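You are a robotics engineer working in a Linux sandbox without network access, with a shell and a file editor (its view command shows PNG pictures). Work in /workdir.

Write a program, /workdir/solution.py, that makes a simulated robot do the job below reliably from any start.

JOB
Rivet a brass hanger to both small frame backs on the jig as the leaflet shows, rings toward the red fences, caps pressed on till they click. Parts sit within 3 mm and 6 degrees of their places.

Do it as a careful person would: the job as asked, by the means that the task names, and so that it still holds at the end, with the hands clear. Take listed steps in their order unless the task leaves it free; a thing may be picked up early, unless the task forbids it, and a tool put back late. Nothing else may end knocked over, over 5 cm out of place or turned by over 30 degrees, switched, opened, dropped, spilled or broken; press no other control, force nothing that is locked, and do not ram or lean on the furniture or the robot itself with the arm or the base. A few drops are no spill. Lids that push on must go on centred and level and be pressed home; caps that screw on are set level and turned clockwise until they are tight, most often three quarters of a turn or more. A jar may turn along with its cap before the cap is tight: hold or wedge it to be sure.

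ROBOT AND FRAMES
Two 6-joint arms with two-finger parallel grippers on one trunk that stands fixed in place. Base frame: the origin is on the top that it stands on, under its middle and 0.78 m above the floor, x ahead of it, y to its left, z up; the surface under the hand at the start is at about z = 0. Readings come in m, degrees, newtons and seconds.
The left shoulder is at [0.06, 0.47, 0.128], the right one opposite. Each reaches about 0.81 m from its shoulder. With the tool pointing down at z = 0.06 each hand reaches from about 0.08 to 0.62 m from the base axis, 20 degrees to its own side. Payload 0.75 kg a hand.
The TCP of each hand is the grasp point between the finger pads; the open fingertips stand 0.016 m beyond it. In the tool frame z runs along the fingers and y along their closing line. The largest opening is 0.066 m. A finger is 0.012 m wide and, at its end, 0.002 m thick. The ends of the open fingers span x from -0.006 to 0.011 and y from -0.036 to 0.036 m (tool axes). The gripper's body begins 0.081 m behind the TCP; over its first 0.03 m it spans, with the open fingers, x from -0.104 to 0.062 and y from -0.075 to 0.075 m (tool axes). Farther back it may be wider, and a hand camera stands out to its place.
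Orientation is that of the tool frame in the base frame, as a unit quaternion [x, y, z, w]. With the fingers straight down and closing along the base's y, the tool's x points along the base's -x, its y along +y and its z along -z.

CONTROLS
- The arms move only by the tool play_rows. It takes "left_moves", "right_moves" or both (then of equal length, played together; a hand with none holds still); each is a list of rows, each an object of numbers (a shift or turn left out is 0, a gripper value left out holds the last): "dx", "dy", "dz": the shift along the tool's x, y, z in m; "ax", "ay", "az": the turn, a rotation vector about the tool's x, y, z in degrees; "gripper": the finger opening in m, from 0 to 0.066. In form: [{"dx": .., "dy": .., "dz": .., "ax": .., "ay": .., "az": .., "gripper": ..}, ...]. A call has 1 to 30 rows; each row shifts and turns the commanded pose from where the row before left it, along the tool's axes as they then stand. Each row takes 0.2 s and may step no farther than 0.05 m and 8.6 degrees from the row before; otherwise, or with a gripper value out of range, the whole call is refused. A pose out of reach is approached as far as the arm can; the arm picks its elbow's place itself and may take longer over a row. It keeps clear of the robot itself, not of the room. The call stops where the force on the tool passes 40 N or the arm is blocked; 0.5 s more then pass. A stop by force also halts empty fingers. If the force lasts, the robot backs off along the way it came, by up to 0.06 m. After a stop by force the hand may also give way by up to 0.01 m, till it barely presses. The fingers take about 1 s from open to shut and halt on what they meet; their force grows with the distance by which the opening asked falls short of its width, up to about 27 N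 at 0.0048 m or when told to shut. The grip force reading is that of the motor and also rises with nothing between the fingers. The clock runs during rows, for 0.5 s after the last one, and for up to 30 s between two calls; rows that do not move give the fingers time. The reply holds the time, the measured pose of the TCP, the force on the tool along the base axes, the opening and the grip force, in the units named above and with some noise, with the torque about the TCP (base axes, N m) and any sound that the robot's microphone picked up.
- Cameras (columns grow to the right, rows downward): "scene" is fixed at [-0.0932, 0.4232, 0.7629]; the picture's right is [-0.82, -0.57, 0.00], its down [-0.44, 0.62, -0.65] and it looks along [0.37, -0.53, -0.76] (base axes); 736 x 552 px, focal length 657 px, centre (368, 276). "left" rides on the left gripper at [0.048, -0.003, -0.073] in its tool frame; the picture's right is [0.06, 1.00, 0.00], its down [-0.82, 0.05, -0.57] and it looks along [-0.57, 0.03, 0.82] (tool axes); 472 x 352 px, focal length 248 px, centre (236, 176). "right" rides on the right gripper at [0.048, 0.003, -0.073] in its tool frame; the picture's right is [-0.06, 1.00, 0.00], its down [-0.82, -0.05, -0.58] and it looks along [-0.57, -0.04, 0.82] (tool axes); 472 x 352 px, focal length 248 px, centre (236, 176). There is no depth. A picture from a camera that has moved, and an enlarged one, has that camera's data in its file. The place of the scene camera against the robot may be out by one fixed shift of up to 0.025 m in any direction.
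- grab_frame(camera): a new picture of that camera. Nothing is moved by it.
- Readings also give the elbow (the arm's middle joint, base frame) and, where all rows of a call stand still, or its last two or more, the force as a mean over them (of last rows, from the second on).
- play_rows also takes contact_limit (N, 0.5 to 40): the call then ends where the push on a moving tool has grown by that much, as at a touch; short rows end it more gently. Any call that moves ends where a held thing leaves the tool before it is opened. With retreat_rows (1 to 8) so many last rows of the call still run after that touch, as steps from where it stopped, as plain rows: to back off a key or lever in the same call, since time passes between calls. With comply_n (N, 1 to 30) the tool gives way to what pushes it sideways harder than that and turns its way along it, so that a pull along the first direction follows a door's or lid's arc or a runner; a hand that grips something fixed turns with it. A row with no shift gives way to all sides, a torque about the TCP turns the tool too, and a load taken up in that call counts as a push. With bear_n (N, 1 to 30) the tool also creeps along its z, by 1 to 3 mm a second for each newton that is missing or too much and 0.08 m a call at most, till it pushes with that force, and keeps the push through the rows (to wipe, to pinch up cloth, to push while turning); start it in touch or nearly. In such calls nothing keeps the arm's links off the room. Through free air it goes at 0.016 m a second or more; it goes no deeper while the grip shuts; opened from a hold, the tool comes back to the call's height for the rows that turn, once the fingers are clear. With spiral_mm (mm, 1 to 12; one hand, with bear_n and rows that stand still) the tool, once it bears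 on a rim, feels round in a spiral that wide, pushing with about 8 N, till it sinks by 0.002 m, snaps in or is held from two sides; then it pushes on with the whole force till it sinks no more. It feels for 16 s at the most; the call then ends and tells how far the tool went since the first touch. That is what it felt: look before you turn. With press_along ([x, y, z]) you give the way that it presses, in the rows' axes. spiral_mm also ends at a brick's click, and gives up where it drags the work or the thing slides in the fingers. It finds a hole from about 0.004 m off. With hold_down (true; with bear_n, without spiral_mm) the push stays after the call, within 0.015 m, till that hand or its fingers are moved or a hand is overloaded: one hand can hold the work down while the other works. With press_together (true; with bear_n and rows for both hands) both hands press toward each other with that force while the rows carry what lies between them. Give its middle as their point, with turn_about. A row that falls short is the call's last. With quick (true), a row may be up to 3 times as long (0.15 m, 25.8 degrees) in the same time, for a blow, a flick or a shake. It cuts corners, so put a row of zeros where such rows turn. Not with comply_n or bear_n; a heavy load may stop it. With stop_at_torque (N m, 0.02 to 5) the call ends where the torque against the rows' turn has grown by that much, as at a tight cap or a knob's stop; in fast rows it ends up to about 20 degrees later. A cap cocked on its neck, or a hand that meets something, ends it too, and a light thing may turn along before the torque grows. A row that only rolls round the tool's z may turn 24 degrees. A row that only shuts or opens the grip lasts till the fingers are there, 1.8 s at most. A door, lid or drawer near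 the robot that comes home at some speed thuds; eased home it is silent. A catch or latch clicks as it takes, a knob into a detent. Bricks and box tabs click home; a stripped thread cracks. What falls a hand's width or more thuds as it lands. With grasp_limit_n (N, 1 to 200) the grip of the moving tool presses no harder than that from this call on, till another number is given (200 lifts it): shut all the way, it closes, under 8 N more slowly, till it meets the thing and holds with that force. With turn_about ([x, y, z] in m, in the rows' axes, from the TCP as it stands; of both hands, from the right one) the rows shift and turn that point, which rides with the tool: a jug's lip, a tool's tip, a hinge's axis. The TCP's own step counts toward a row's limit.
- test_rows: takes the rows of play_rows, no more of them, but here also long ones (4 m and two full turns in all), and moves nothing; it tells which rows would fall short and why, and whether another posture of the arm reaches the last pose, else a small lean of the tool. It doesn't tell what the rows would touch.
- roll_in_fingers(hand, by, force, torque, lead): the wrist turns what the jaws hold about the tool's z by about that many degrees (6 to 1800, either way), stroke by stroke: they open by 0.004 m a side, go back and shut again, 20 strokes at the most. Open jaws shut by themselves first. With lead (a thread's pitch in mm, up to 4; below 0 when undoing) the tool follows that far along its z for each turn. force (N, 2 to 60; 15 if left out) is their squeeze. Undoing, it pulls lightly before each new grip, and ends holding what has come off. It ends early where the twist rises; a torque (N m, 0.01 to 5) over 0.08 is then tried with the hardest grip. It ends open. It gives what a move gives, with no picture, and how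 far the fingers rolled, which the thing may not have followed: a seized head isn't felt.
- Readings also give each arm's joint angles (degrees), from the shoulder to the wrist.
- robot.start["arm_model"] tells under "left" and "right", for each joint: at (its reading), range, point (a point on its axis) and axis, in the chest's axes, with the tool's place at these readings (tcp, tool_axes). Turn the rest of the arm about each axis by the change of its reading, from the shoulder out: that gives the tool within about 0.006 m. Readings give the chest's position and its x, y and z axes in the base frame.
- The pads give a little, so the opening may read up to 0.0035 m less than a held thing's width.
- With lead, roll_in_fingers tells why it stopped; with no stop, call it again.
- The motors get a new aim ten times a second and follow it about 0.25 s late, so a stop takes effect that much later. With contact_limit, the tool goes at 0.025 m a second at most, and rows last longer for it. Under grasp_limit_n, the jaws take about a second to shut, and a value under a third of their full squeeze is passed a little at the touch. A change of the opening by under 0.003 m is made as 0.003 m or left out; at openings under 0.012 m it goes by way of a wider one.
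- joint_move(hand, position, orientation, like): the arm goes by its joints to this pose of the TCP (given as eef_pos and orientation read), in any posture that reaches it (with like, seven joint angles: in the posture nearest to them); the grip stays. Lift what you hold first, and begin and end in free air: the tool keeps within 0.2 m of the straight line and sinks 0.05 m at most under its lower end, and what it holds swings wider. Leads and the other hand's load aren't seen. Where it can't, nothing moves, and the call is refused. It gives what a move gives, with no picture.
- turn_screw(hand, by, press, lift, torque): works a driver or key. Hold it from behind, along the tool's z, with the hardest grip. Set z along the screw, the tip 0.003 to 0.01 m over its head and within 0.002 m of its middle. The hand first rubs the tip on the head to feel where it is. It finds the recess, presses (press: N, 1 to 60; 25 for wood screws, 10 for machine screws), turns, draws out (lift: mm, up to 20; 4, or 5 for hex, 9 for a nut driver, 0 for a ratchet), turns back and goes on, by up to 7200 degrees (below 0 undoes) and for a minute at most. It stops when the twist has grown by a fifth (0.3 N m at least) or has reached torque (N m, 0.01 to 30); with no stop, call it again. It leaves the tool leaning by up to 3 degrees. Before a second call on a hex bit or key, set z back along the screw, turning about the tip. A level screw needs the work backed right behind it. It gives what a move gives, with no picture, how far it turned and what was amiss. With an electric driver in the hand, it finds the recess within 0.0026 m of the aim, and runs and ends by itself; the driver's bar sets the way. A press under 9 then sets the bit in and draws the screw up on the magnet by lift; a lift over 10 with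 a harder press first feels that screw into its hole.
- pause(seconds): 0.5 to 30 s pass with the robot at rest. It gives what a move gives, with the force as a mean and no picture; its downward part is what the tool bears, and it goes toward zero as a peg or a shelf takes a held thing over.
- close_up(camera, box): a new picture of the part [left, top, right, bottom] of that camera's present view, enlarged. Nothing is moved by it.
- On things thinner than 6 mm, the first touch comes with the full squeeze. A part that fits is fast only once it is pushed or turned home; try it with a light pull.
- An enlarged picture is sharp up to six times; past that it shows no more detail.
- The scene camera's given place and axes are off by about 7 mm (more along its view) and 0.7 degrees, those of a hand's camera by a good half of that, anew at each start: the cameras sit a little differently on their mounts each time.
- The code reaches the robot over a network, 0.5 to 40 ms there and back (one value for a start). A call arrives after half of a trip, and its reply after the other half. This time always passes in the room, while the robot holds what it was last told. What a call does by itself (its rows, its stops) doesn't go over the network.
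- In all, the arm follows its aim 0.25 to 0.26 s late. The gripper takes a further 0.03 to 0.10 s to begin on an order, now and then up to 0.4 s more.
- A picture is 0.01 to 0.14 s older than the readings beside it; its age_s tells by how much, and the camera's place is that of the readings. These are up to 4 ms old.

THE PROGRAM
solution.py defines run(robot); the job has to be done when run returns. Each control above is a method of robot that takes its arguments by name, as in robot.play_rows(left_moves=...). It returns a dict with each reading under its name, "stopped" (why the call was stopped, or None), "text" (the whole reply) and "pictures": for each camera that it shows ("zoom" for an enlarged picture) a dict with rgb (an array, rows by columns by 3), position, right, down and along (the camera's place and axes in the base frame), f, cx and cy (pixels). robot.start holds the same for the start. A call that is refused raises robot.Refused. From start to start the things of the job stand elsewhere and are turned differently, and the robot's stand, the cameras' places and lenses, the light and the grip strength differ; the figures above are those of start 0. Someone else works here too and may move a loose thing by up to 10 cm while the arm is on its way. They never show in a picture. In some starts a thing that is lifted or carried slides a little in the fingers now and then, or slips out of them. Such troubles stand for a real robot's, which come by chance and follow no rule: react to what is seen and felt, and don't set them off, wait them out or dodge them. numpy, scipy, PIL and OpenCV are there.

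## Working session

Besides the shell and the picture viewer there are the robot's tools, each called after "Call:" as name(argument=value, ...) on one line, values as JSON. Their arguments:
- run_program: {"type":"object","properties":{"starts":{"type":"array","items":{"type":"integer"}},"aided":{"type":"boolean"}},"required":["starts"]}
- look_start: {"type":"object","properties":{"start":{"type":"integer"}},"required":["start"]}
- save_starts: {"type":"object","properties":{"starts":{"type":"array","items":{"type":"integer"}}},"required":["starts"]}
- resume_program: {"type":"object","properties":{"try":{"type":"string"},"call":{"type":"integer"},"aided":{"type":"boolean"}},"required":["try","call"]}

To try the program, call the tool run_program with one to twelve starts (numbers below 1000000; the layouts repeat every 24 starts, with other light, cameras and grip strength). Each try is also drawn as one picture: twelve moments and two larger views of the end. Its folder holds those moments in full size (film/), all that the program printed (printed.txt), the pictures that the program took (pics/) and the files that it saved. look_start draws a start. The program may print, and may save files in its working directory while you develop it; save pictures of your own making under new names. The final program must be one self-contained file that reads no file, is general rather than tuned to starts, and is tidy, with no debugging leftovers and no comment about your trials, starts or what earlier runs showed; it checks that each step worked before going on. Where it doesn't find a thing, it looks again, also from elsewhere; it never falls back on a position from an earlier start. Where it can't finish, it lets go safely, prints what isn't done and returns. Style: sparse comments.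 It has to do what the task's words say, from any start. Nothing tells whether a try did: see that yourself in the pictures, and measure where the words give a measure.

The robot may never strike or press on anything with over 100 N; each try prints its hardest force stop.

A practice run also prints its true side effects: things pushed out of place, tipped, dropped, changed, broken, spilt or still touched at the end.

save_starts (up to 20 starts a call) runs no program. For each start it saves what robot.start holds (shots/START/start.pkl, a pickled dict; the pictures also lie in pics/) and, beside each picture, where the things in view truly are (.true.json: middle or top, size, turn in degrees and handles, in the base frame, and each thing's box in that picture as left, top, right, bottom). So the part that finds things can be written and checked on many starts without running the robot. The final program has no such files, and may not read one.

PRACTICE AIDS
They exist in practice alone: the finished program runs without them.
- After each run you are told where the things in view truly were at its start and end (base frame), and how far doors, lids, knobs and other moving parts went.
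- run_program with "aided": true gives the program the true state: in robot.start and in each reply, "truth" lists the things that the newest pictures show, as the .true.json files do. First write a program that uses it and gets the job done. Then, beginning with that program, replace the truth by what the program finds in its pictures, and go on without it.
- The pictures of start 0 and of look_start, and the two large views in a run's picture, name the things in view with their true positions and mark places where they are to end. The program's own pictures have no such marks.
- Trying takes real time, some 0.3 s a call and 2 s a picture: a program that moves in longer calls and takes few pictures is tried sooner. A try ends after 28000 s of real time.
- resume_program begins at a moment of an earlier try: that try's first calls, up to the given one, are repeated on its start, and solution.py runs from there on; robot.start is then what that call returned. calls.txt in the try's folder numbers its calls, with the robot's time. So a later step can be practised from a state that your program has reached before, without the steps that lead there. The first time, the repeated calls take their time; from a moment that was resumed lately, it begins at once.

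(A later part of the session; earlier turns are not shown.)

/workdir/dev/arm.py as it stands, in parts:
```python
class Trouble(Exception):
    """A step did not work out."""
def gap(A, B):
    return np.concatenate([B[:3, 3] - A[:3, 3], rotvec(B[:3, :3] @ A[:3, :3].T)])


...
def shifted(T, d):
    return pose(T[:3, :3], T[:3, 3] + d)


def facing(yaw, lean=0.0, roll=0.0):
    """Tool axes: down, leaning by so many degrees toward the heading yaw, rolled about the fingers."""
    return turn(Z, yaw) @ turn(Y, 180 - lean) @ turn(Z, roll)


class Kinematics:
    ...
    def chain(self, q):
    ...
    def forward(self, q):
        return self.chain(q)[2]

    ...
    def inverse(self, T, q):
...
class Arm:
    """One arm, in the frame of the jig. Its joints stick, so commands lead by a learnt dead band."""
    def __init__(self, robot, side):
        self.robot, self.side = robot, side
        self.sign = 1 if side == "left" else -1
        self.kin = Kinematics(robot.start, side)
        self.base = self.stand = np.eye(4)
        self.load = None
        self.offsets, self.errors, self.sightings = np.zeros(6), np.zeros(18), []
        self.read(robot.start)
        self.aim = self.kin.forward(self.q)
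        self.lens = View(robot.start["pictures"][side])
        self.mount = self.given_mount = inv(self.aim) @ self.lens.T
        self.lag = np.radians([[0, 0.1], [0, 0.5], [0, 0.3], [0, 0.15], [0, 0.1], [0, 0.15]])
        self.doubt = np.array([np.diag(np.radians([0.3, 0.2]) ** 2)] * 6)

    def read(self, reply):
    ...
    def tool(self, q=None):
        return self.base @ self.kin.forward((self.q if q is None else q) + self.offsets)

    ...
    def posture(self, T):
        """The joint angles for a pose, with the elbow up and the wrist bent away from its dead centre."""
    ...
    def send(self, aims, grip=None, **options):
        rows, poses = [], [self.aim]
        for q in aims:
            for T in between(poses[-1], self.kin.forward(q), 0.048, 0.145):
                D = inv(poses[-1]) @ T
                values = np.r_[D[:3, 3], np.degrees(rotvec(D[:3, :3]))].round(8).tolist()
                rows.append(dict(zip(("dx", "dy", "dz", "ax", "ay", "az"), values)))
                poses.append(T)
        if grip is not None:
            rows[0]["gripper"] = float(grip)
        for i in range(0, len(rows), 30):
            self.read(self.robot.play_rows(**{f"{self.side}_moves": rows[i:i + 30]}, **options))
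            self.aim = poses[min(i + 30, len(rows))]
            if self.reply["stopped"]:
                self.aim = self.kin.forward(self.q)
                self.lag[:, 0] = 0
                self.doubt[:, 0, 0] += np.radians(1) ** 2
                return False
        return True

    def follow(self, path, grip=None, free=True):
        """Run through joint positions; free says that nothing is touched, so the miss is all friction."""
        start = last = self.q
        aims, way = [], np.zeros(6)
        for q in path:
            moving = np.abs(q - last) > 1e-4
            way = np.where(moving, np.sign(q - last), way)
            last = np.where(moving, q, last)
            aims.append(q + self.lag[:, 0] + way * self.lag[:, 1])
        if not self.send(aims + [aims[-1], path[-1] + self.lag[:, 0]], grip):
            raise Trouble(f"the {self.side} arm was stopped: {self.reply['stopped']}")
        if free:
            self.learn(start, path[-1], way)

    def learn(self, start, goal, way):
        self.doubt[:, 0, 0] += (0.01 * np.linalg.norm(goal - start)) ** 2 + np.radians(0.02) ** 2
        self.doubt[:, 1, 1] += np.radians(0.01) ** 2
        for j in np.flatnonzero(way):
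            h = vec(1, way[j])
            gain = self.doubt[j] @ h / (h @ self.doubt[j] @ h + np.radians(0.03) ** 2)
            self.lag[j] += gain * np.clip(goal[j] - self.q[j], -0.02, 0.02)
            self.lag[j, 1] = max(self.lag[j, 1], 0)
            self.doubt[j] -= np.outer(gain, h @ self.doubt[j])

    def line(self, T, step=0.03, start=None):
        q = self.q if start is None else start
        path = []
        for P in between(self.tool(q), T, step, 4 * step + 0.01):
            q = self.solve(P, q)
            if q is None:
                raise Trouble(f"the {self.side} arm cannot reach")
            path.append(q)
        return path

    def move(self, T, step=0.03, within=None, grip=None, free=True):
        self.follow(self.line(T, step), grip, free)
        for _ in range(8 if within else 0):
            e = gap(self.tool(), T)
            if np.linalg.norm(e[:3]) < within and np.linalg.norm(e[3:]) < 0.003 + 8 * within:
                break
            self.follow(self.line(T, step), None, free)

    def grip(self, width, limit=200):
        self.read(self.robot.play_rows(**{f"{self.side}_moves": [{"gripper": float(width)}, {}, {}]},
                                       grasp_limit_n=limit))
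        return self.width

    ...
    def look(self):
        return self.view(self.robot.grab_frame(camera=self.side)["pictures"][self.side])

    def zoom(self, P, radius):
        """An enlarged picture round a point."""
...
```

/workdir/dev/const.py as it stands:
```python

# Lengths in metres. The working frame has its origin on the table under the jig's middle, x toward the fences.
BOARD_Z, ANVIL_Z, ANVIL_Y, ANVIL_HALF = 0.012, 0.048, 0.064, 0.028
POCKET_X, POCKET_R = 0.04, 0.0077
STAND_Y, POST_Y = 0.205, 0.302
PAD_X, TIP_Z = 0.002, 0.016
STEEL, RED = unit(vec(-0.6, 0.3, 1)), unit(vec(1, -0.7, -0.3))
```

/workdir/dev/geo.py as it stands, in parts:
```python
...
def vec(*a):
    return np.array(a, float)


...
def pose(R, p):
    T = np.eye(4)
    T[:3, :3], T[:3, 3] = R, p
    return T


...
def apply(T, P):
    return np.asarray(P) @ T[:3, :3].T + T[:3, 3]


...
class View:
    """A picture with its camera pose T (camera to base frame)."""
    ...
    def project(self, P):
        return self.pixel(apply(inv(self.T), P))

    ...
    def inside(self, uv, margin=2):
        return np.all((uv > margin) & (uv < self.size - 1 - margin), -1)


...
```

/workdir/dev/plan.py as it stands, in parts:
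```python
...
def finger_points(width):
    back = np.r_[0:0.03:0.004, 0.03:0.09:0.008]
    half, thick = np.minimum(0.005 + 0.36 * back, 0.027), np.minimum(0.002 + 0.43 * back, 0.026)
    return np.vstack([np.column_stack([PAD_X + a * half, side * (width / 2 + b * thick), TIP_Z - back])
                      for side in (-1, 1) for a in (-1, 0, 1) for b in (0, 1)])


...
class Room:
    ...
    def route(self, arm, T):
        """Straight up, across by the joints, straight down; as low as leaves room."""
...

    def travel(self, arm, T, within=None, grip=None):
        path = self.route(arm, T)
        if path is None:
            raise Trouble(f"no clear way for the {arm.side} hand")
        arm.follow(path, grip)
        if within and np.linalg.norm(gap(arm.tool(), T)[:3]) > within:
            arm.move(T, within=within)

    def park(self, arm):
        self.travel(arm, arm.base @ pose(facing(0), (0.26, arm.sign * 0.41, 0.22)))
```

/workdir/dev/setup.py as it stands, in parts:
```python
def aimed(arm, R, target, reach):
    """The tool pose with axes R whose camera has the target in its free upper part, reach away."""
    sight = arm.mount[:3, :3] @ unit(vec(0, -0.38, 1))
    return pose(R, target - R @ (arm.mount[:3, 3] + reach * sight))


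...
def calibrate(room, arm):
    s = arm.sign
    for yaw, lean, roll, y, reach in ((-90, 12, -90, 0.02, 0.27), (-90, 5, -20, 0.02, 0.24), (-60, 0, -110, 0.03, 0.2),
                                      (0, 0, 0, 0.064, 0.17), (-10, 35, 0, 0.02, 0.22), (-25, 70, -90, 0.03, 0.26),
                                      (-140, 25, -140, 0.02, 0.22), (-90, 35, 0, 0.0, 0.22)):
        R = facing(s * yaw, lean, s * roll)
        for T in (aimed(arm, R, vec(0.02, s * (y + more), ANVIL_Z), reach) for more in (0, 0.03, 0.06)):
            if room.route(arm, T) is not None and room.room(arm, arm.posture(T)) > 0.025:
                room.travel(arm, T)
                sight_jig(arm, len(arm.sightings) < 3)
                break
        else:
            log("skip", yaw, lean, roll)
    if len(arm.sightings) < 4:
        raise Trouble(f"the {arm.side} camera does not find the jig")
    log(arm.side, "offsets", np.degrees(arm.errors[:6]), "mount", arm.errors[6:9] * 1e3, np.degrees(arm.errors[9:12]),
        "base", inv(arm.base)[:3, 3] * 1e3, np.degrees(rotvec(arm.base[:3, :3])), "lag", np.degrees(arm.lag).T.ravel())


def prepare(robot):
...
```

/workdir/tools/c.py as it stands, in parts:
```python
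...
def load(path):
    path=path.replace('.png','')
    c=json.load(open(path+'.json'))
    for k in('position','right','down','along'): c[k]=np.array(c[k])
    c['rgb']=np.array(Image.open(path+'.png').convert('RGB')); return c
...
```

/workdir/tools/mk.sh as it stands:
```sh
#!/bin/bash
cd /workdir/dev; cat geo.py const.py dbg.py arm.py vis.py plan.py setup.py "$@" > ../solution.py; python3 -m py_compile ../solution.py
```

View /tmp/a.png

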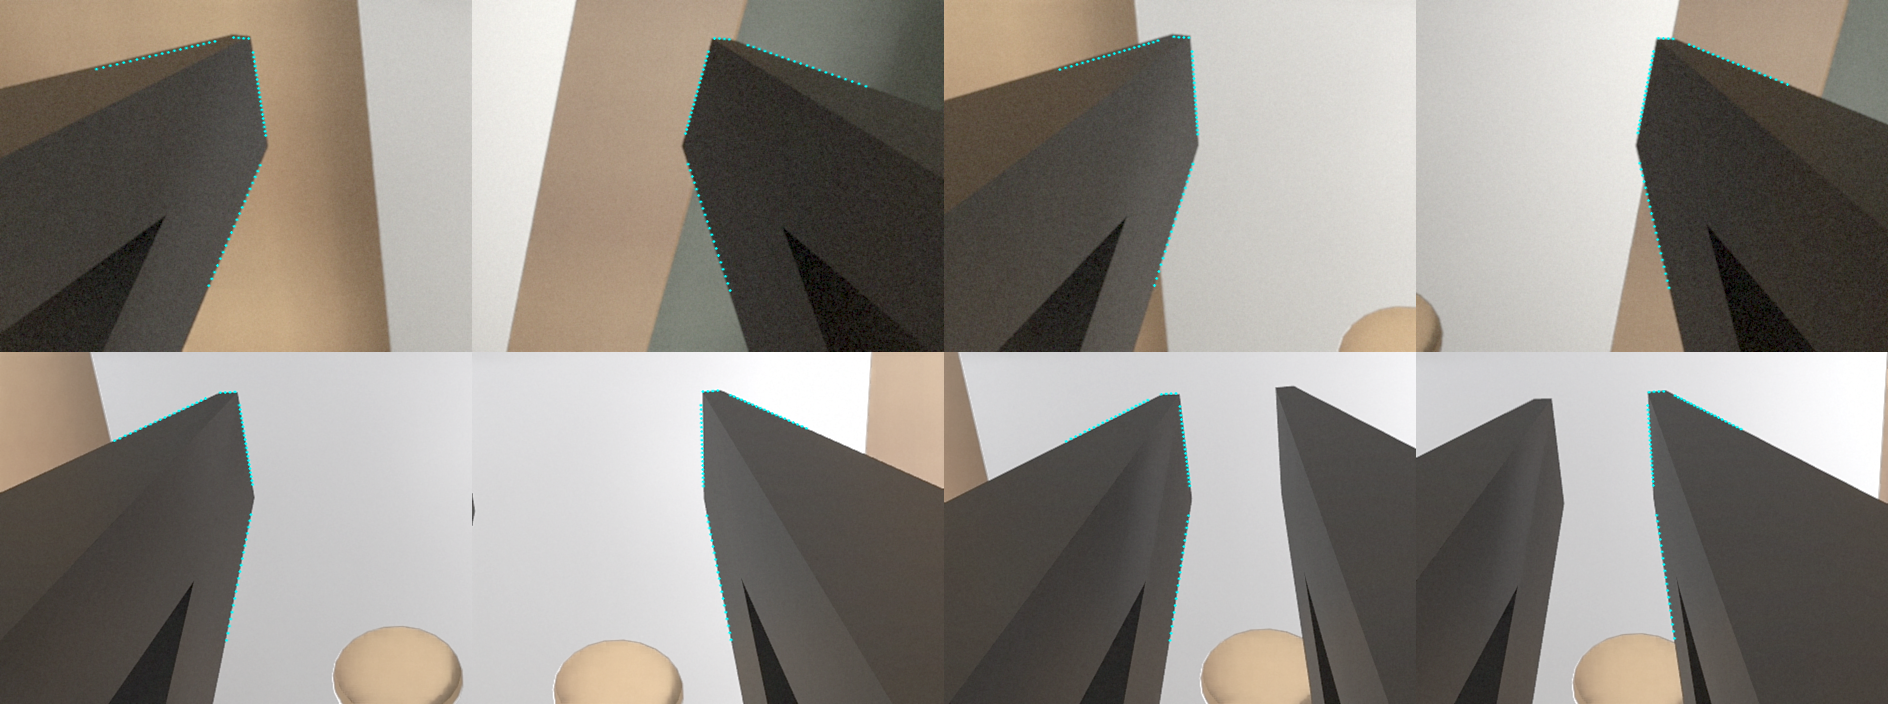

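```bash
cd /workdir; cat > tools/truth.py <<'E'
import json,glob,numpy as np
def truth(s):
    out={}
    for f in glob.glob(f'/workdir/shots/{s}/pics/*.true.json'):
        t=json.load(open(f))
        for o in (t if isinstance(t,list) else t.get('things',t)):
            out[(o['name'],tuple(o.get('centre',o.get('top',[0]))))]=o
    return list(out.values())
if __name__=='__main__':
    names=set()
    for s in range(24):
        T=truth(s); names|={o['name'] for o in T}
        j=np.array([o['centre'] for o in T if o['name']=='riveting jig'][0])*(1,1,0)
        print(s,int(j[0]*1e3),' '.join(f"{o['name'].split()[-1][0]}{tuple(int(round(v)) for v in (np.array(o['centre'])-j)*1e3)}{'/'+str(o['tilt']) if o['tilt'] else ''}".replace(' ','') for o in sorted(T,key=lambda o:o['name']) if o['name'] in('rivet','rivet cap','cap','rivet post') or (o['name'].startswith('rivet') and 'jig' not in o['name'])))
    print(names)
E
python3 tools/truth.py
```

```text
0 285 c(70,145,17) c(99,-199,17) b(0,0,24) l(255,-100,133)
1 285 c(157,285,-2)/180 b(0,0,24) l(255,-100,133)
2 285 c(115,156,17) b(0,0,24) l(255,-100,133)
3 285 c(169,184,0)/87 c(118,-213,17) b(0,0,24) l(255,-100,133)
4 285 c(131,31,17) c(127,-193,17) b(0,0,24) l(255,-100,133)
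5 285 c(110,207,17) c(110,-245,17) b(0,0,24) l(255,-100,133)
6 285 c(105,203,17) c(116,-239,17) b(0,0,24) l(255,-100,133)
7 335 c(149,147,5) c(70,-148,17) b(0,0,24) l(255,-100,133)
8 285 c(149,211,5) b(0,0,24) l(255,-100,133)
9 335 c(121,258,17) c(132,-222,17) b(0,0,24) l(255,-100,133)
10 285 c(97,266,17) b(0,0,24) l(255,-100,133)
11 285 c(155,323,-2)/180 c(66,-144,17) b(0,0,24) l(255,-100,133)
12 335 c(136,158,17) c(135,-64,17) b(0,0,24) l(255,-100,133)
13 285 c(139,164,17) c(127,-258,17) b(0,0,24) l(255,-100,133)
14 285 c(125,150,17) c(62,-147,17) b(0,0,24) l(255,-100,133)
15 285 c(65,287,17) c(131,-307,17) b(0,0,24) l(255,-100,133)
16 285 c(98,247,17) c(124,-190,17) b(0,0,24) l(255,-100,133)
17 285 c(72,143,17) b(0,0,24) l(255,-100,133)
18 285 c(107,148,17) c(128,-145,17) b(0,0,24) l(255,-100,133)
19 335 c(131,255,17) c(129,-114,17) b(0,0,24) l(255,-100,133)
20 285 c(71,368,0)/90 c(128,18,17) b(0,0,24) l(255,-100,133)
21 285 c(130,235,17) c(117,-162,17) b(0,0,24) l(255,-100,133)
22 285 c(101,274,17) c(107,-301,17) b(0,0,24) l(255,-100,133)
23 285 c(139,230,17) c(124,-238,17) b(0,0,24) l(255,-100,133)
{'rubber stamp', 'mortar lump', 'riveting board', 'mortar crumb', 'brass hanger', 'rivet cap', 'riveting leaflet', 'press rivet', 'small frame back', 'ink pad', 'split rivet', 'riveting jig', 'tile shard'}
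```

```bash
cd /workdir; sed -i "s/if o\['name'\] in('rivet','rivet cap','cap','rivet post') or .*)))\$/if o['name'] in('press rivet',)))/" tools/truth.py; python3 tools/truth.py | head -24; python3 - <<'E'
import sys; sys.path.insert(0,'/workdir/tools')
from truth import *
seen=set()
for s in range(24):
    T=truth(s); j=np.array([o['centre'] for o in T if o['name']=='riveting jig'][0])*(1,1,0)
    print(s,[(o['name'][:8],tuple(int(round(v)) for v in (np.array(o['centre'])-j)*1e3),[int(v*1e3) for v in o['size']]) for o in T if o['name'] in('rubber stamp','mortar lump','mortar crumb','ink pad','tile shard') and np.abs((np.array(o['centre'])-j)[0])<0.26 and abs(o['centre'][1]-j[1])<0.5]) if s in(0,1,2,3,7,11,20) else 0
E
```

```text
0 285 r(-168,237,5)/110 r(-101,-368,5)/110
1 285 r(54,373,7) r(-123,-255,19)
2 285 r(24,143,19) r(-112,-172,19)
3 285 r(-109,278,19) r(-77,-358,7)
4 285 r(-136,305,19) r(-12,-401,7)
5 285 r(-85,265,19) r(-150,-103,7)
6 285 r(-2,360,5)/110
7 335 r(-138,81,19) r(-134,-39,19)
8 285 r(-136,264,19) r(-134,-8,19)
9 335 r(37,366,5)/110 r(-52,-372,7)
10 285 r(58,300,19) r(-139,-31,19)
11 285 r(-131,377,5)/110 r(-99,-209,19)
12 335 r(-134,354,7) r(-91,-351,7)
13 285 r(-24,378,7) r(-72,-334,19)
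14 285 r(-60,276,19) r(-118,-184,19)
15 285 r(-115,279,19) r(-29,-141,19)
16 285 r(-105,148,19) r(-95,-390,7)
17 285 r(-167,120,5)/110 r(-112,-271,19)
18 285 r(-120,261,19)
19 335 r(-118,287,19) r(-16,-377,7)
20 285 r(-126,296,19) r(34,-357,7)
21 285 r(51,265,19) r(-65,-326,19)
22 285 r(52,312,19) r(20,-402,7)
23 285 r(-134,218,19) r(-161,-153,5)/110
0 [('mortar c', (152, 269, -4), [16, 17, 6]), ('rubber s', (-75, 400, 39), [62, 32, 78]), ('tile sha', (106, 463, -4), [83, 81, 5]), ('mortar l', (160, 469, -2), [28, 24, 11]), ('tile sha', (227, 177, -4), [14, 15, 5])]
1 [('rubber s', (-75, 400, 39), [62, 32, 78]), ('tile sha', (106, 463, -4), [83, 81, 5]), ('mortar l', (160, 469, -2), [28, 24, 11]), ('mortar c', (152, 262, -4), [16, 17, 6])]
2 [('mortar c', (152, 269, -4), [16, 17, 6]), ('rubber s', (-75, 400, 39), [62, 32, 78]), ('tile sha', (227, 177, -4), [14, 15, 5]), ('tile sha', (106, 463, -4), [83, 81, 5]), ('mortar l', (160, 469, -2), [28, 24, 11])]
3 [('rubber s', (-75, 400, 39), [62, 32, 78]), ('mortar c', (152, 269, -4), [16, 17, 6]), ('tile sha', (106, 463, -4), [83, 81, 5]), ('tile sha', (227, 178, -4), [14, 15, 5])]
7 [('rubber s', (-75, 400, 39), [62, 32, 78]), ('mortar c', (152, 269, -4), [16, 17, 6]), ('tile sha', (227, 177, -4), [14, 15, 5]), ('tile sha', (106, 463, -4), [83, 81, 5])]
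11 [('rubber s', (-75, 400, 39), [62, 32, 78]), ('tile sha', (227, 178, -4), [14, 15, 5]), ('mortar c', (152, 269, -4), [16, 17, 6]), ('tile sha', (106, 463, -4), [83, 81, 5])]
20 [('mortar c', (152, 269, -4), [16, 17, 6]), ('tile sha', (106, 463, -4), [83, 81, 5]), ('rubber s', (-75, 400, 39), [62, 32, 78]), ('mortar l', (253, 499, 11), [85, 74, 36])]
```

```bash
cd /workdir; cat > dev/dbg.py <<'E'


import pickle, time, traceback
np.set_printoptions(precision=2, suppress=True, linewidth=200)
LOGFILE, RECORD = [], []
def log(*a):
    if not LOGFILE: LOGFILE.append(open('log.txt', 'w'))
    print(f"[{len(RECORD)}]", *a, file=LOGFILE[0], flush=True)


class Recorder:
    def __init__(self, robot):
        self.robot, self.start, self.Refused, self.truth = robot, robot.start, robot.Refused, robot.start.get("truth")
        self.file = open("record.pkl", "wb")
        pickle.dump(robot.start, self.file)

    def __getattr__(self, name):
        def call(**k):
            reply = getattr(self.robot, name)(**k)
            RECORD.append(name)
            light = dict(reply, pictures={n: dict(p, rgb=None) for n, p in (reply.get("pictures") or {}).items()})
            pickle.dump((name, k, light), self.file); self.file.flush()
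            self.truth = reply.get("truth") or self.truth
            return reply
        return call


def keep(name, thing):
    with open("kept.pkl", "ab") as f:
        pickle.dump((len(RECORD), name, thing), f)


def keep_view(name, view, extra=None):
    keep(name, (dict(vars(view), rgb=None), extra))
E
python3 - <<'E'
a=open('/workdir/dev/arm.py').read()
i=a.index('    def follow'); j=a.index('    def line')
a=a[:i]+'''    def follow(self, path, grip=None, free=True):
        """Run through joint positions; free says that nothing is touched, so the miss is all friction."""
        start = last = self.q
        before = ([start] + path)[-2]
        if np.abs(path[-1] - before).max() > 0.01:
            path = path[:-1] + [before + t * (path[-1] - before) for t in (0.6, 0.9, 1)]
        aims, way = [], np.zeros(6)
        for q in path:
            moving = np.abs(q - last) > 1e-4
            way = np.where(moving, np.sign(q - last), way)
            last = np.where(moving, q, last)
            aims.append(q + way * self.band)
        if not self.send(aims + [aims[-1]] * 2 + [path[-1]], grip):
            raise Trouble(f"the {self.side} arm was stopped: {self.reply['stopped']}")
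        if free:
            self.learn(start, path[-1], way)

    def learn(self, start, goal, way):
        """Share the miss between the dead band and an error in the pose taken to be commanded."""
        miss, drift = goal - self.q, np.zeros(6)
        keep("learn", (self.side, start, goal, self.q, way, self.band.copy()))
        if np.abs(miss).max() > 0.015:
            log("resync", self.side, np.degrees(miss))
            self.doubt[:, 0, 0] += miss ** 2
        self.doubt[:, 0, 0] += (0.01 * np.linalg.norm(goal - start)) ** 2 + np.radians(0.01) ** 2
        self.doubt[:, 1, 1] += np.radians(0.005) ** 2
        for j in np.flatnonzero(way):
            h = vec(1, way[j])
            gain = self.doubt[j] @ h / (h @ self.doubt[j] @ h + np.radians(0.02) ** 2)
            drift[j] = gain[0] * miss[j]
            self.band[j] = np.clip(self.band[j] + gain[1] * miss[j], 0, 0.03)
            self.doubt[j] -= np.outer(gain, h @ self.doubt[j])
        self.aim = self.kin.forward(goal - drift)

'''+a[j:]
a=a.replace('''        self.lag = np.radians([[0, 0.1], [0, 0.5], [0, 0.3], [0, 0.15], [0, 0.1], [0, 0.15]])
        self.doubt = np.array([np.diag(np.radians([0.3, 0.2]) ** 2)] * 6)''','''        self.band = np.radians([0.1, 0.5, 0.25, 0.1, 0.1, 0.1])
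        self.doubt = np.array([np.diag(np.radians([0.3, b]) ** 2) for b in (0.05, 0.2, 0.1, 0.05, 0.05, 0.05)])''')
a=a.replace("                self.lag[:, 0] = 0\n","")
i=a.index('    def move'); j=a.index('    def grip')
a=a[:i]+'''    def move(self, T, step=0.03, grip=None, free=True):
        self.follow(self.line(T, step), grip, free)

    def trim(self, T, within=3e-4, point=TIP, free=True):
        """Bring a point of the tool to where T has it, moving as few of the sticky joints as will do."""
        for _ in range(8):
            now = self.tool()
            e = np.r_[apply(T, point) - apply(now, point), gap(now, T)[3:]]
            if np.linalg.norm(e * (1, 1, 0.6, 0.01, 0.01, 0.01)) < within:
                return True
            axes, points, _ = self.kin.chain(self.q + self.offsets)
            axes, weight = axes @ self.base[:3, :3].T, vec(1, 1, 1, 0.012, 0.012, 0.012)
            J = np.hstack([np.cross(axes, apply(now, point) - apply(self.base, points)), axes]).T * weight[:, None]
            risk, options = (0.15 * self.band * np.linalg.norm(J, axis=0)) ** 2, []
            for used in (np.array([k >> j & 1 for j in range(6)]) for k in range(1, 64)):
                step = np.linalg.lstsq(J * used, e * weight, rcond=1e-4)[0]
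                options.append((np.sum((J @ step - e * weight) ** 2) + risk @ used + 1e-4 * step @ step, step))
            self.follow([self.q + min(options, key=lambda o: o[0])[1]], None, free)
        return False

'''+a[j:]
open('/workdir/dev/arm.py','w').write(a)
p=open('/workdir/dev/plan.py').read()
p=p.replace('''    def travel(self, arm, T, within=None, grip=None):
        path = self.route(arm, T)
        if path is None:
            raise Trouble(f"no clear way for the {arm.side} hand")
        arm.follow(path, grip)
        if within and np.linalg.norm(gap(arm.tool(), T)[:3]) > within:
            arm.move(T, within=within)
''','''    def travel(self, arm, T, grip=None):
        for _ in range(3):
            path = self.route(arm, T)
            if path is None:
                break
            arm.follow(path, grip)
            if np.linalg.norm(gap(arm.tool(), T)[:3]) < 0.012:
                return
        raise Trouble(f"no clear way for the {arm.side} hand")
''')
p=p.replace("PAD_X + a * half","TIP[0] + a * half").replace("TIP_Z - back","TIP[2] - back")
open('/workdir/dev/plan.py','w').write(p)
c=open('/workdir/dev/const.py').read().replace("PAD_X, TIP_Z = 0.002, 0.016","TIP = vec(0.003, 0, 0.016)")
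open('/workdir/dev/const.py','w').write(c)
s=open('/workdir/dev/setup.py').read().replace('"lag", np.degrees(arm.lag).T.ravel()','"band", np.degrees(arm.band)')
open('/workdir/dev/setup.py','w').write(s)
E
cat > dev/x1.py <<'E'


def true_things(robot, *names):
    jig = [o for o in robot.start["truth"] if o["name"] == "riveting jig"][0]
    return [(o, np.array(o["centre"]) - np.array(jig["centre"]) * (1, 1, 0)) for o in robot.truth if o["name"] in names]


def run(robot):
    robot = Recorder(robot)
    t = time.time()
    room = prepare(robot)
    log("real", time.time() - t, robot.pause(seconds=0.5)["text"])
    rng = np.random.default_rng(0)
    for arm in room.arms:
        s = arm.sign
        for x, y, yaw in ((-0.14, 0.1, -30), (-0.14, 0.3, 0), (0.05, 0.36, 0), (0.08, 0.2, -20), (0.08, 0.03, -40)):
            for lean, reach in ((-10, 0.28), (0, 0.28), (10, 0.28), (20, 0.28), (30, 0.28)):
                T = aimed(arm, facing(s * yaw, lean), vec(x, s * y, BOARD_Z), reach)
                if room.route(arm, T) is not None and room.room(arm, arm.posture(T)) > 0.025:
                    room.travel(arm, T)
                    v = arm.look()
                    log("survey", x, y, lean)
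                    keep_view("survey", v, true_things(robot, "press rivet", "rivet cap"))
                    for o, P in true_things(robot, "press rivet", "rivet cap", "brass hanger"):
                        if v.inside(v.project(P), 10):
                            keep_view("part", arm.zoom(P, 0.02), (o, P))
                    break
        T = pose(facing(0), (0.04, arm.sign * ANVIL_Y, 0.075))
        room.travel(arm, T)
        for k in range(8):
            G = shifted(T, rng.normal(size=3) * (0.003 if k < 4 else 0.001))
            n = len(RECORD)
            arm.trim(G, 2e-4)
            log(len(RECORD) - n, (apply(arm.tool(), TIP) - apply(G, TIP)) * 1e3, np.degrees(gap(G, arm.tool())[3:]))
        log("band", np.degrees(arm.band))
        room.park(arm)
    log("real", time.time() - t)
E
tools/mk.sh x1.py
```

```text
(no output)
```

Call:
run_program(starts=[0], aided=true)

```text
start 0: the program ran to its end; ended at 343 s after 199 calls; force stops 0; side effects: none; picture: runs/009_start0/film.png
truly, at the start (base frame, m): press rivet middle [0.117, 0.177, 0.005], turned 89.0 degrees; small frame back middle [0.285, 0.145, 0.05], turned -90.0 degrees; brass hanger middle [0.284, 0.242, 0.027], turned -90.0 degrees; press rivet middle [0.184, -0.428, 0.005], turned 1.0 degrees; small frame back middle [0.285, -0.265, 0.05], turned 90.0 degrees; brass hanger middle [0.283, -0.362, 0.027], turned -90.0 degrees; rivet cap middle [0.355, 0.085, 0.017], turned -70.0 degrees; rivet cap middle [0.384, -0.259, 0.017], turned 86.0 degrees; riveting jig middle [0.285, -0.06, 0.035], turned -90.0 degrees; riveting board middle [0.285, -0.06, 0.024], turned -90.0 degrees; riveting leaflet middle [0.54, -0.16, 0.133], turned -90.0 degrees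; mortar crumb middle [0.437, 0.209, -0.004], turned -90.0 degrees; rubber stamp middle [0.21, 0.34, 0.039], turned -75.0 degrees; tile shard middle [0.391, 0.403, -0.004], turned -90.0 degrees; mortar lump middle [0.445, 0.409, -0.002], turned -90.0 degrees; tile shard middle [0.512, 0.117, -0.004], turned -90.0 degrees
truly, at the end (base frame, m): press rivet middle [0.117, 0.177, 0.005], turned 89.0 degrees; small frame back middle [0.285, 0.145, 0.05], turned -90.0 degrees; brass hanger middle [0.284, 0.242, 0.027], turned -90.0 degrees; press rivet middle [0.184, -0.428, 0.005], turned 1.0 degrees; small frame back middle [0.285, -0.265, 0.05], turned 90.0 degrees; brass hanger middle [0.283, -0.362, 0.027], turned -90.0 degrees; rivet cap middle [0.355, 0.085, 0.017], turned -70.0 degrees; rubber stamp middle [0.21, 0.34, 0.039], turned -75.0 degrees; tile shard middle [0.391, 0.403, -0.004], turned -90.0 degrees; split rivet middle [0.414, -0.516, 0.014], turned -159.0 degrees; mortar lump middle [0.445, 0.409, -0.002], turned -90.0 degrees; wooden caddy middle [0.48, -0.523, 0.033], turned -66.0 degrees; picture hanger middle [0.519, -0.46, 0.017], turned -90.0 degrees; picture hanger middle [0.525, -0.48, 0.01], turned -138.0 degrees; wood offcut middle [0.501, -0.564, 0.014], turned -78.0 degrees; mortar crumb middle [0.437, 0.209, -0.004], turned -90.0 degrees
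truly, parts that move: picture hanger ring turns from 0 (shut) to 100 (open) degrees: 26.2 at the start, 26.2 to 26.2 on the way, 26.2 at the end
```

```bash
cd /workdir; cat runs/009_start0/log.txt
```

```text
[4] sight right 0.93 221 miss 0.2 move [14.95 -2.72  3.53]
[6] sight right 0.93 196 miss 0.5 move [ 0.63  1.57 -0.63]
[8] sight right 0.96 212 miss 0.8 move [-0.54  0.23  0.6 ]
[11] sight right 0.93 166 miss 0.3 move [-0.38 -0.14  0.1 ]
[13] sight right 0.95 140 miss 0.8 move [-0.57  0.46 -0.19]
[15] sight right 0.93 199 miss 0.6 move [ 0.21  0.22 -0.27]
[19] sight right 0.84 144 miss 0.8 move [ 0.23 -0.    1.48]
[23] sight right 0.96 178 miss 0.6 move [ 0.   -0.26 -0.06]
[26] sight right 0.9 174 miss 1.3 move [ 0.52 -0.38  0.19]
[26] right offsets [-0.16 -0.16 -0.23  2.17  2.49 -0.46] mount [-1.36  0.08  1.31] [-0.26  0.22  0.16] base [274.41 -54.82   0.3 ] [-0.02  0.25 -0.33] band [0.1  0.62 0.27 0.1  0.1  0.08]
[27] resync right [ 0.79  0.57 -0.26 -0.95  0.43  0.57]
[29] sight left 0.94 235 miss 0.0 move [-11.05   8.66   4.35]
[30] resync left [-0.05 -0.88  1.74 -0.21 -1.08 -0.04]
[31] sight left 0.97 213 miss 0.4 move [-1.84  0.97 -0.24]
[34] sight left 0.99 118 miss 1.2 move [2.78 1.58 0.87]
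[36] sight left 0.98 142 miss 0.5 move [-0.13  0.42 -0.13]
[38] sight left 0.91 190 miss 0.6 move [ 0.51 -0.48 -0.52]
[38] skip -25 70 -90
[39] resync left [ 0.23 -0.2   1.96 -0.59 -1.36 -0.37]
[40] sight left 0.95 180 miss 0.9 move [-0.01 -0.57  0.52]
[43] sight left 0.98 209 miss 0.3 move [-0.38  0.63 -0.48]
[43] left offsets [-0.07 -0.1   0.02  2.42  0.06 -3.17] mount [-2.39  0.68 -0.02] [ 0.32 -0.08  0.03] base [278.32 -64.88  -1.23] [-0.07 -0.02  0.65] band [0.09 0.48 0.24 0.1  0.09 0.09]
[44] resync left [ 1.41  0.63 -0.21 -1.19  0.42  1.09]
[45] real 75.96738457679749 clock: 126.8
left_eef_pos: [0.2625, 0.4189, 0.2209]
left_orientation: [-0.03, 0.999, 0.008, 0.009]
left_force: [2.1, -0.6, 1.8]
left_mean force: [2.62, -0.35, 2.13]
left_moment: [-0.04, 0.07, 0.04]
left_gripper_width: 0.066
left_grip_force: 0.0
left_joint angles: [15.4, -29.1, 0.0, 118.8, -1.2, 89.5, 18.7]
left_elbow: [-0.0311, 0.4951, 0.4189]
right_eef_pos: [0.269, -0.4145, 0.219]
right_orientation: [0.004, 1.0, -0.005, 0.027]
right_force: [0.5, 0.4, 0.0]
right_mean force: [0.44, 0.35, 0.04]
right_moment: [0.02, -0.04, 0.0]
right_gripper_width: 0.066
right_grip_force: 0.1
right_joint angles: [16.1, -29.0, 0.0, 119.2, -1.3, 87.0, 16.6]
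right_elbow: [-0.0302, -0.4961, 0.4189]
chest position: [0.0001, -0.0001, 0.128]
chest axes: [[1.0, 0.0, 0.0], [0.0, 1.0, 0.0], [0.0, 0.0, 1.0]]
[46] resync left [-0.45 -0.08 -1.11  0.34  0.18  0.01]
[47] survey -0.14 0.1 -10
[52] survey -0.14 0.3 -10
[57] survey 0.05 0.36 -10
[61] survey 0.08 0.2 -10
[64] survey 0.08 0.03 10
[73] 8 [ 0.4  -0.66  0.68] [-0.09 -0.07 -0.07]
[81] 8 [-0.27  0.63 -0.46] [-0.09  0.12  0.01]
[89] 8 [-0.45  0.66 -0.26] [ 0.35  0.33 -0.03]
[97] 8 [-0.39  0.53 -1.43] [ 0.21  0.56 -0.04]
[103] 6 [-0.04 -0.12 -0.07] [0.48 0.07 0.03]
[106] 3 [-0.11  0.02  0.12] [ 0.45 -0.36 -0.06]
[114] 8 [-0.04 -0.31  0.07] [ 0.85 -0.53 -0.07]
[122] 8 [-0.13 -0.23  0.51] [ 0.44 -0.65 -0.05]
[122] band [0.18 0.47 0.21 0.17 0.06 0.31]
[125] survey -0.14 0.1 -10
[129] resync right [ 0.44 -0.03 -0.4  -1.1   0.38  0.57]
[130] survey 0.05 0.36 -10
[134] survey 0.08 0.2 -10
[136] resync right [-0.17 -2.6   5.34  0.48 -2.87  0.08]
[137] survey 0.08 0.03 -10
[147] 8 [-0.07  0.35  0.17] [ 0.56 -0.8   0.08]
[155] 8 [ 0.75  0.18 -0.38] [-0.46  0.08 -0.36]
[163] 8 [ 0.07 -0.2   0.07] [-0.15  0.54 -0.24]
[171] 8 [-0.65 -0.62 -0.22] [-0.15 -0.5   0.09]
[179] 8 [ 0.44 -0.53 -0.35] [-0.3  -0.21 -0.05]
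[187] 8 [0.47 0.02 0.38] [-0.23 -0.26  0.18]
[190] 3 [0.04 0.07 0.23] [ 0.38 -0.16  0.13]
[198] 8 [ 0.29  0.29 -0.14] [0.49 0.38 0.18]
[198] band [0.13 0.55 0.36 0.13 0.2  0.08]
[199] real 202.4266767501831
```

```bash
cd /workdir; cat >> tools/lib.py <<'E'
def unpickle(path):
    out=[]
    with open(path,'rb') as f:
        while True:
            try: out.append(pickle.load(f))
            except EOFError: return out
def kept(run,name): return [(n,t) for n,k,t in unpickle(f'/workdir/runs/{run}/kept.pkl') if k==name]
def kview(run,n,d):
    import glob
    v=View.__new__(View); v.__dict__.update(d)
    f=[f for f in glob.glob(f'/workdir/runs/{run}/pics/{n:03d}_*.png')]
    v.rgb=np.array(Image.open(f[0]).convert('RGB'),np.float32); return v
E
cat > /tmp/t3.py <<'E'
exec(open('/workdir/tools/lib.py').read())
for n,(side,start,goal,q,way,band) in kept('009_start0','learn'):
    if 65<=n<=90 or 139<=n<=150: print(n,'ask',np.degrees(goal-start),'got',np.degrees(q-start),'band',np.degrees(band))
R=unpickle('runs/009_start0/record.pkl')
for n in (27,30,39,136): print(n,R[n][0],len(list(R[n][1].values())[0]),R[n][2]['stopped'],R[n][2]['text'][:300].replace('\n',' | '))
print(R[70][2].keys())
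E
python3 /tmp/t3.py
```

```text
65 ask [-1.56  9.21  7.84  3.99 -8.13 38.82] got [-1.51  9.29  7.58  4.1  -8.11 38.67] band [0.08 0.47 0.27 0.11 0.11 0.1 ]
66 ask [ 0.    0.   -0.25 -0.28  0.42  0.23] got [-0.   -0.03 -0.08 -0.35  0.33  0.44] band [0.08 0.47 0.29 0.1  0.11 0.1 ]
67 ask [ 0.    0.   -0.13  0.07  0.04 -0.22] got [-0.02  0.01 -0.57  0.04  0.22  0.04] band [0.08 0.47 0.38 0.07 0.15 0.09]
68 ask [ 0.    0.    0.43  0.08 -0.16 -0.28] got [ 0.01 -0.01  0.38  0.01 -0.34 -0.25] band [0.08 0.47 0.27 0.08 0.11 0.21]
69 ask [0.   0.   0.07 0.05 0.16 0.  ] got [-0.03  0.07  0.02  0.18  0.5  -0.14] band [0.08 0.47 0.29 0.09 0.06 0.22]
70 ask [ 0.    0.   -0.08 -0.06 -0.21  0.09] got [-0.01 -0.04 -0.32 -0.22 -0.4   0.01] band [0.08 0.47 0.3  0.08 0.   0.22]
71 ask [0.   0.   0.32 0.19 0.11 0.  ] got [-0.01  0.01  0.25  0.32  0.05 -0.02] band [0.08 0.47 0.24 0.03 0.   0.23]
72 ask [ 0.    0.    0.06 -0.11  0.06  0.07] got [-0.03  0.03  0.3  -0.02  0.   -0.01] band [0.08 0.47 0.25 0.01 0.01 0.23]
73 ask [ 0.    0.   -0.29 -0.01  0.11  0.  ] got [ 0.03  0.03 -0.48 -0.09  0.12  0.01] band [0.08 0.47 0.22 0.03 0.02 0.25]
74 ask [ 0.    0.    0.29  0.18 -0.41  0.  ] got [-0.04 -0.01  0.33  0.02 -0.38 -0.01] band [0.08 0.47 0.18 0.02 0.02 0.25]
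75 ask [ 0.    0.    0.    0.25 -0.07  0.  ] got [-0.    0.02 -0.04  0.3   0.13 -0.02] band [0.08 0.47 0.17 0.05 0.02 0.25]
76 ask [ 0.    0.    0.   -0.03 -0.16  0.  ] got [ 0.03  0.    0.02 -0.09 -0.3   0.02] band [0.08 0.47 0.17 0.04 0.05 0.25]
77 ask [ 0.    0.    0.   -0.01  0.11  0.  ] got [-0.    0.    0.02 -0.    0.   -0.  ] band [0.08 0.47 0.17 0.03 0.04 0.25]
78 ask [ 0.    0.   -0.05  0.01  0.14  0.  ] got [-0.    0.01  0.    0.   -0.01  0.  ] band [0.08 0.47 0.17 0.03 0.06 0.25]
79 ask [ 0.    0.   -0.07  0.01  0.17  0.  ] got [-0.    0.01  0.    0.   -0.01  0.  ] band [0.08 0.47 0.18 0.03 0.09 0.25]
80 ask [ 0.    0.   -0.09  0.01  0.19  0.  ] got [-0.    0.01  0.    0.   -0.01  0.  ] band [0.08 0.47 0.19 0.03 0.11 0.25]
81 ask [ 0.    0.   -0.1   0.01  0.21  0.  ] got [ 0.02  0.01 -0.04 -0.06  0.31  0.07] band [0.08 0.47 0.2  0.03 0.13 0.25]
82 ask [-0.5   0.    0.53 -0.15 -0.25 -0.49] got [-0.56 -0.04  0.73 -0.02 -0.39 -0.41] band [0.08 0.47 0.21 0.03 0.12 0.25]
83 ask [ 0.    0.   -0.13  0.03  0.05 -0.16] got [-0.01 -0.02  0.03 -0.03 -0.11 -0.32] band [0.08 0.47 0.15 0.05 0.08 0.26]
84 ask [ 0.    0.   -0.13  0.09  0.12  0.15] got [ 0.04  0.02 -0.31  0.08  0.69  0.22] band [0.08 0.47 0.18 0.07 0.11 0.24]
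85 ask [ 0.    0.    0.14 -0.1  -0.52  0.  ] got [-0.01  0.01  0.    0.02 -0.17 -0.01] band [0.08 0.47 0.16 0.07 0.04 0.22]
86 ask [ 0.    0.    0.12 -0.09 -0.33  0.  ] got [-0.02 -0.   -0.01 -0.02 -0.   -0.07] band [0.08 0.47 0.19 0.09 0.11 0.22]
87 ask [ 0.    0.    0.14  0.   -0.34  0.  ] got [ 0.03  0.01 -0.02 -0.1  -0.15  0.08] band [0.08 0.47 0.21 0.11 0.16 0.22]
88 ask [ 0.    0.    0.14  0.   -0.17  0.  ] got [-0.02  0.02  0.    0.03 -0.28 -0.07] band [0.08 0.47 0.22 0.11 0.18 0.22]
89 ask [0.   0.   0.1  0.   0.14 0.  ] got [ 0.01  0.02  0.12 -0.    0.33  0.  ] band [0.08 0.47 0.24 0.11 0.17 0.22]
90 ask [ 0.96  0.   -0.48  0.    0.31  0.98] got [ 0.8   0.04 -0.49 -0.05  0.38  0.79] band [0.08 0.47 0.24 0.11 0.12 0.22]
139 ask [  2.27 -25.89  71.26  -1.76 -55.29  41.7 ] got [  2.32 -26.03  71.86  -1.83 -56.11  41.58] band [0.1  0.55 0.29 0.11 0.1  0.08]
140 ask [-0.29  0.    0.08  0.   -0.68 -0.08] got [-0.17 -0.01  0.01  0.   -0.4  -0.03] band [0.1  0.55 0.28 0.11 0.1  0.08]
141 ask [ 0.    0.    0.09 -0.26 -0.31  0.17] got [ 0.02  0.02  0.02 -0.26 -0.31  0.12] band [0.11 0.55 0.29 0.11 0.1  0.1 ]
142 ask [ 0.    0.    0.   -0.03  0.1   0.08] got [ 0.02  0.    0.   -0.23 -0.01  0.32] band [0.11 0.55 0.29 0.11 0.1  0.12]
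143 ask [ 0.    0.    0.    0.16  0.12 -0.22] got [-0.02 -0.   -0.02  0.25  0.33 -0.01] band [0.11 0.55 0.29 0.1  0.16 0.07]
144 ask [ 0.    0.    0.   -0.05 -0.18 -0.24] got [ 0.04 -0.    0.01 -0.03 -0.49 -0.4 ] band [0.11 0.55 0.29 0.06 0.11 0.13]
145 ask [ 0.    0.    0.   -0.1   0.3   0.23] got [-0.02  0.01 -0.04 -0.13  0.6   0.54] band [0.11 0.55 0.29 0.06 0.04 0.1 ]
146 ask [ 0.    0.    0.    0.08 -0.24 -0.36] got [-0.03  0.01 -0.04  0.12  0.02 -0.46] band [0.11 0.55 0.29 0.06 0.   0.04]
147 ask [ 0.    0.    0.08  0.03 -0.33  0.05] got [ 0.05  0.01  0.03 -0.   -0.32  0.03] band [0.11 0.55 0.29 0.05 0.05 0.02]
148 ask [ 0.27  0.   -0.57  0.35  2.16  0.19] got [ 0.27  0.01 -0.48  0.37  2.   -0.03] band [0.11 0.55 0.3  0.05 0.05 0.02]
149 ask [ 0.    0.   -0.08 -0.03  0.14  0.22] got [ 0.01 -0.   -0.01  0.    0.    0.  ] band [0.11 0.55 0.34 0.05 0.07 0.04]
150 ask [ 0.    0.    0.   -0.04  0.04  0.23] got [-0.01 -0.01  0.04  0.   -0.03  0.32] band [0.11 0.55 0.35 0.06 0.09 0.05]
27 play_rows 25 None clock: 77.7 | left_eef_pos: [0.2591, 0.4103, 0.2491] | left_orientation: [0.0, 1.0, -0.005, 0.002] | left_force: [0.0, -0.5, -0.3] | left_moment: [-0.01, 0.0, 0.01] | left_gripper_width: 0.066 | left_grip_force: 0.0 | left_joint angles: [16.3, -28.7, 0.0, 113.1, 0.5, 95.3, 16.3] | left_elbow: [-0.028, 0.496, 0.4201
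30 play_rows 21 None clock: 87.3 | left_eef_pos: [0.3005, -0.0159, 0.2046] | left_orientation: [0.551, 0.834, -0.018, 0.03] | left_force: [-7.5, 12.8, -5.8] | left_moment: [-0.1, -0.12, 0.05] | left_gripper_width: 0.066 | left_grip_force: 0.0 | left_joint angles: [63.7, 40.9, 0.0, 32.1, 0.0, 103.0, -3.3] | left_elbow: [0.167, 0.2542, 0
39 play_rows 20 None clock: 112.6 | left_eef_pos: [0.3448, -0.0013, 0.1806] | left_orientation: [-0.024, 0.979, -0.126, -0.156] | left_force: [0.7, -1.6, 2.3] | left_moment: [0.14, 0.06, -0.06] | left_gripper_width: 0.066 | left_grip_force: 0.2 | left_joint angles: [50.7, 43.5, 0.0, 35.1, 23.5, 100.2, 57.8] | left_elbow: [0.2179, 0.276
136 play_rows 20 None clock: 252.1 | left_eef_pos: [0.2622, 0.418, 0.2189] | left_orientation: [-0.026, 1.0, 0.013, 0.008] | left_force: [0.5, -1.1, -0.3] | left_moment: [0.04, -0.03, 0.01] | left_gripper_width: 0.066 | left_grip_force: 0.2 | left_joint angles: [16.1, -28.9, 0.0, 119.0, -1.7, 89.5, 19.1] | left_elbow: [-0.0291, 0.496, 0
dict_keys(['stopped', 'text', 'clock', 'left_eef_pos', 'left_orientation', 'left_force', 'left_moment', 'left_gripper_width', 'left_grip_force', 'left_joint angles', 'left_elbow', 'right_eef_pos', 'right_orientation', 'right_force', 'right_moment', 'right_gripper_width', 'right_grip_force', 'right_joint angles', 'right_elbow', "left joints allow a turn about the tool's z of", 'chest position', 'chest axes', 'truth', 'pictures'])
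```

```bash
cd /workdir; cat > dev/x2.py <<'E'


def run(robot):
    robot = Recorder(robot)
    left, arm = Arm(robot, "left"), Arm(robot, "right")
    arm.move(pose(facing(0), (0.325, -0.124, 0.1)))
    c = arm.kin.inverse(arm.aim, arm.q)
    q0 = arm.q.copy()
    for j, d in ((4, 0.04), (3, 0.04), (0, 0.04), (2, 0.08), (1, 0.15)):
        out = []
        c0 = c[j]
        for s in [1] * 10 + [-1] * 16 + [1] * 10:
            c = c + np.radians(d) * s * np.eye(6)[j]
            arm.send([c])
            out.append(np.degrees(np.r_[c[j] - c0, arm.q - q0]))
        log(j); log(np.array(out).T[[0, j + 1]])
E
tools/mk.sh x2.py
```

```text
(no output)
```

Call:
run_program(starts=[0])

```text
start 0: the program ran to its end; ended at 132 s after 181 calls; force stops 0; side effects: none; picture: runs/010_start0/film.png
truly, at the start (base frame, m): press rivet middle [0.117, 0.177, 0.005], turned 89.0 degrees; small frame back middle [0.285, 0.145, 0.05], turned -90.0 degrees; brass hanger middle [0.284, 0.242, 0.027], turned -90.0 degrees; press rivet middle [0.184, -0.428, 0.005], turned 1.0 degrees; small frame back middle [0.285, -0.265, 0.05], turned 90.0 degrees; brass hanger middle [0.283, -0.362, 0.027], turned -90.0 degrees; rivet cap middle [0.355, 0.085, 0.017], turned -70.0 degrees; rivet cap middle [0.384, -0.259, 0.017], turned 86.0 degrees; riveting jig middle [0.285, -0.06, 0.035], turned -90.0 degrees; riveting board middle [0.285, -0.06, 0.024], turned -90.0 degrees; riveting leaflet middle [0.54, -0.16, 0.133], turned -90.0 degrees; mortar crumb middle [0.437, 0.209, -0.004], turned -90.0 degrees; rubber stamp middle [0.21, 0.34, 0.039], turned -75.0 degrees; tile shard middle [0.391, 0.403, -0.004], turned -90.0 degrees; mortar lump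 middle [0.445, 0.409, -0.002], turned -90.0 degrees; tile shard middle [0.512, 0.117, -0.004], turned -90.0 degrees
truly, at the end (base frame, m): press rivet middle [0.117, 0.177, 0.005], turned 89.0 degrees; small frame back middle [0.285, 0.145, 0.05], turned -90.0 degrees; brass hanger middle [0.284, 0.242, 0.027], turned -90.0 degrees; press rivet middle [0.184, -0.428, 0.005], turned 1.0 degrees; small frame back middle [0.285, -0.265, 0.05], turned 90.0 degrees; brass hanger middle [0.283, -0.362, 0.027], turned -90.0 degrees; riveting jig middle [0.285, -0.06, 0.035], turned -90.0 degrees; riveting board middle [0.285, -0.06, 0.024], turned -90.0 degrees; riveting leaflet middle [0.54, -0.16, 0.133], turned -90.0 degrees; mortar crumb middle [0.437, 0.209, -0.004], turned -90.0 degrees; rubber stamp middle [0.21, 0.34, 0.039], turned -75.0 degrees; tile shard middle [0.391, 0.403, -0.004], turned -90.0 degrees; mortar lump middle [0.445, 0.409, -0.002], turned -90.0 degrees; tile shard middle [0.512, 0.117, -0.004], turned -90.0 degrees; mortar lump middle [0.397, 0.474, 0.004], turned -90.0 degrees; mortar lump middle [0.538, 0.439, 0.011], turned -90.0 degrees
```

```bash
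cd /workdir; cat runs/010_start0/log.txt
```

```text
[37] 4
[37] [[ 0.04  0.08  0.12  0.16  0.2   0.24  0.28  0.32  0.36  0.4   0.36  0.32  0.28  0.24  0.2   0.16  0.12  0.08  0.04  0.   -0.04 -0.08 -0.12 -0.16 -0.2  -0.24 -0.2  -0.16 -0.12 -0.08 -0.04  0.
   0.04  0.08  0.12  0.16]
 [ 0.01  0.01  0.02  0.02  0.02  0.02  0.02  0.02  0.42  0.43  0.44  0.44  0.44  0.41  0.42  0.39  0.38  0.39  0.39  0.42  0.41  0.37  0.4   0.4   0.41 -0.31 -0.31 -0.31 -0.31 -0.31 -0.3  -0.22
  -0.25 -0.25 -0.09 -0.06]]
[73] 3
[73] [[ 0.04  0.08  0.12  0.16  0.2   0.24  0.28  0.32  0.36  0.4   0.36  0.32  0.28  0.24  0.2   0.16  0.12  0.08  0.04  0.   -0.04 -0.08 -0.12 -0.16 -0.2  -0.24 -0.2  -0.16 -0.12 -0.08 -0.04  0.
   0.04  0.08  0.12  0.16]
 [-0.06 -0.01 -0.01 -0.01 -0.01 -0.01 -0.01 -0.01  0.    0.    0.   -0.01 -0.01 -0.01 -0.01 -0.01 -0.01  0.03  0.03  0.03  0.04  0.04  0.04  0.04  0.05  0.07  0.07  0.06  0.07  0.07  0.07  0.07
   0.07  0.11  0.11  0.11]]
[109] 0
[109] [[ 0.04  0.08  0.12  0.16  0.2   0.24  0.28  0.32  0.36  0.4   0.36  0.32  0.28  0.24  0.2   0.16  0.12  0.08  0.04  0.   -0.04 -0.08 -0.12 -0.16 -0.2  -0.24 -0.2  -0.16 -0.12 -0.08 -0.04  0.
   0.04  0.08  0.12  0.16]
 [ 0.03  0.03  0.04  0.05  0.15  0.16  0.17  0.17  0.17  0.25  0.25  0.24  0.24  0.23  0.23  0.24  0.22  0.16  0.14  0.13  0.13  0.03  0.01  0.01  0.01 -0.02 -0.02 -0.02 -0.02 -0.02 -0.02 -0.02
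  -0.01 -0.01 -0.02 -0.02]]
[145] 2
[145] [[ 0.08  0.16  0.24  0.32  0.4   0.48  0.56  0.64  0.72  0.8   0.72  0.64  0.56  0.48  0.4   0.32  0.24  0.16  0.08  0.   -0.08 -0.16 -0.24 -0.32 -0.4  -0.48 -0.4  -0.32 -0.24 -0.16 -0.08  0.
   0.08  0.16  0.24  0.32]
 [-0.1  -0.08 -0.02  0.04  0.2   0.21  0.24  0.51  0.53  0.67  0.64  0.65  0.63  0.63  0.6   0.57  0.58  0.35  0.33  0.29  0.11  0.1  -0.08 -0.09 -0.11 -0.29 -0.32 -0.34 -0.35 -0.33 -0.29 -0.28
  -0.06 -0.02 -0.01  0.16]]
[181] 1
[181] [[ 0.15  0.3   0.45  0.6   0.75  0.9   1.05  1.2   1.35  1.5   1.35  1.2   1.05  0.9   0.75  0.6   0.45  0.3   0.15  0.   -0.15 -0.3  -0.45 -0.6  -0.75 -0.9  -0.75 -0.6  -0.45 -0.3  -0.15  0.
   0.15  0.3   0.45  0.6 ]
 [-0.41 -0.41 -0.39 -0.29 -0.27 -0.17  0.34  0.38  0.4   0.67  0.69  0.7   0.69  0.69  0.69  0.69  0.68  0.67  0.66  0.61  0.6   0.49  0.43  0.05 -0.04 -0.07 -0.09 -0.1  -0.12 -0.15 -0.16 -0.18
  -0.17 -0.18 -0.17 -0.19]]
```

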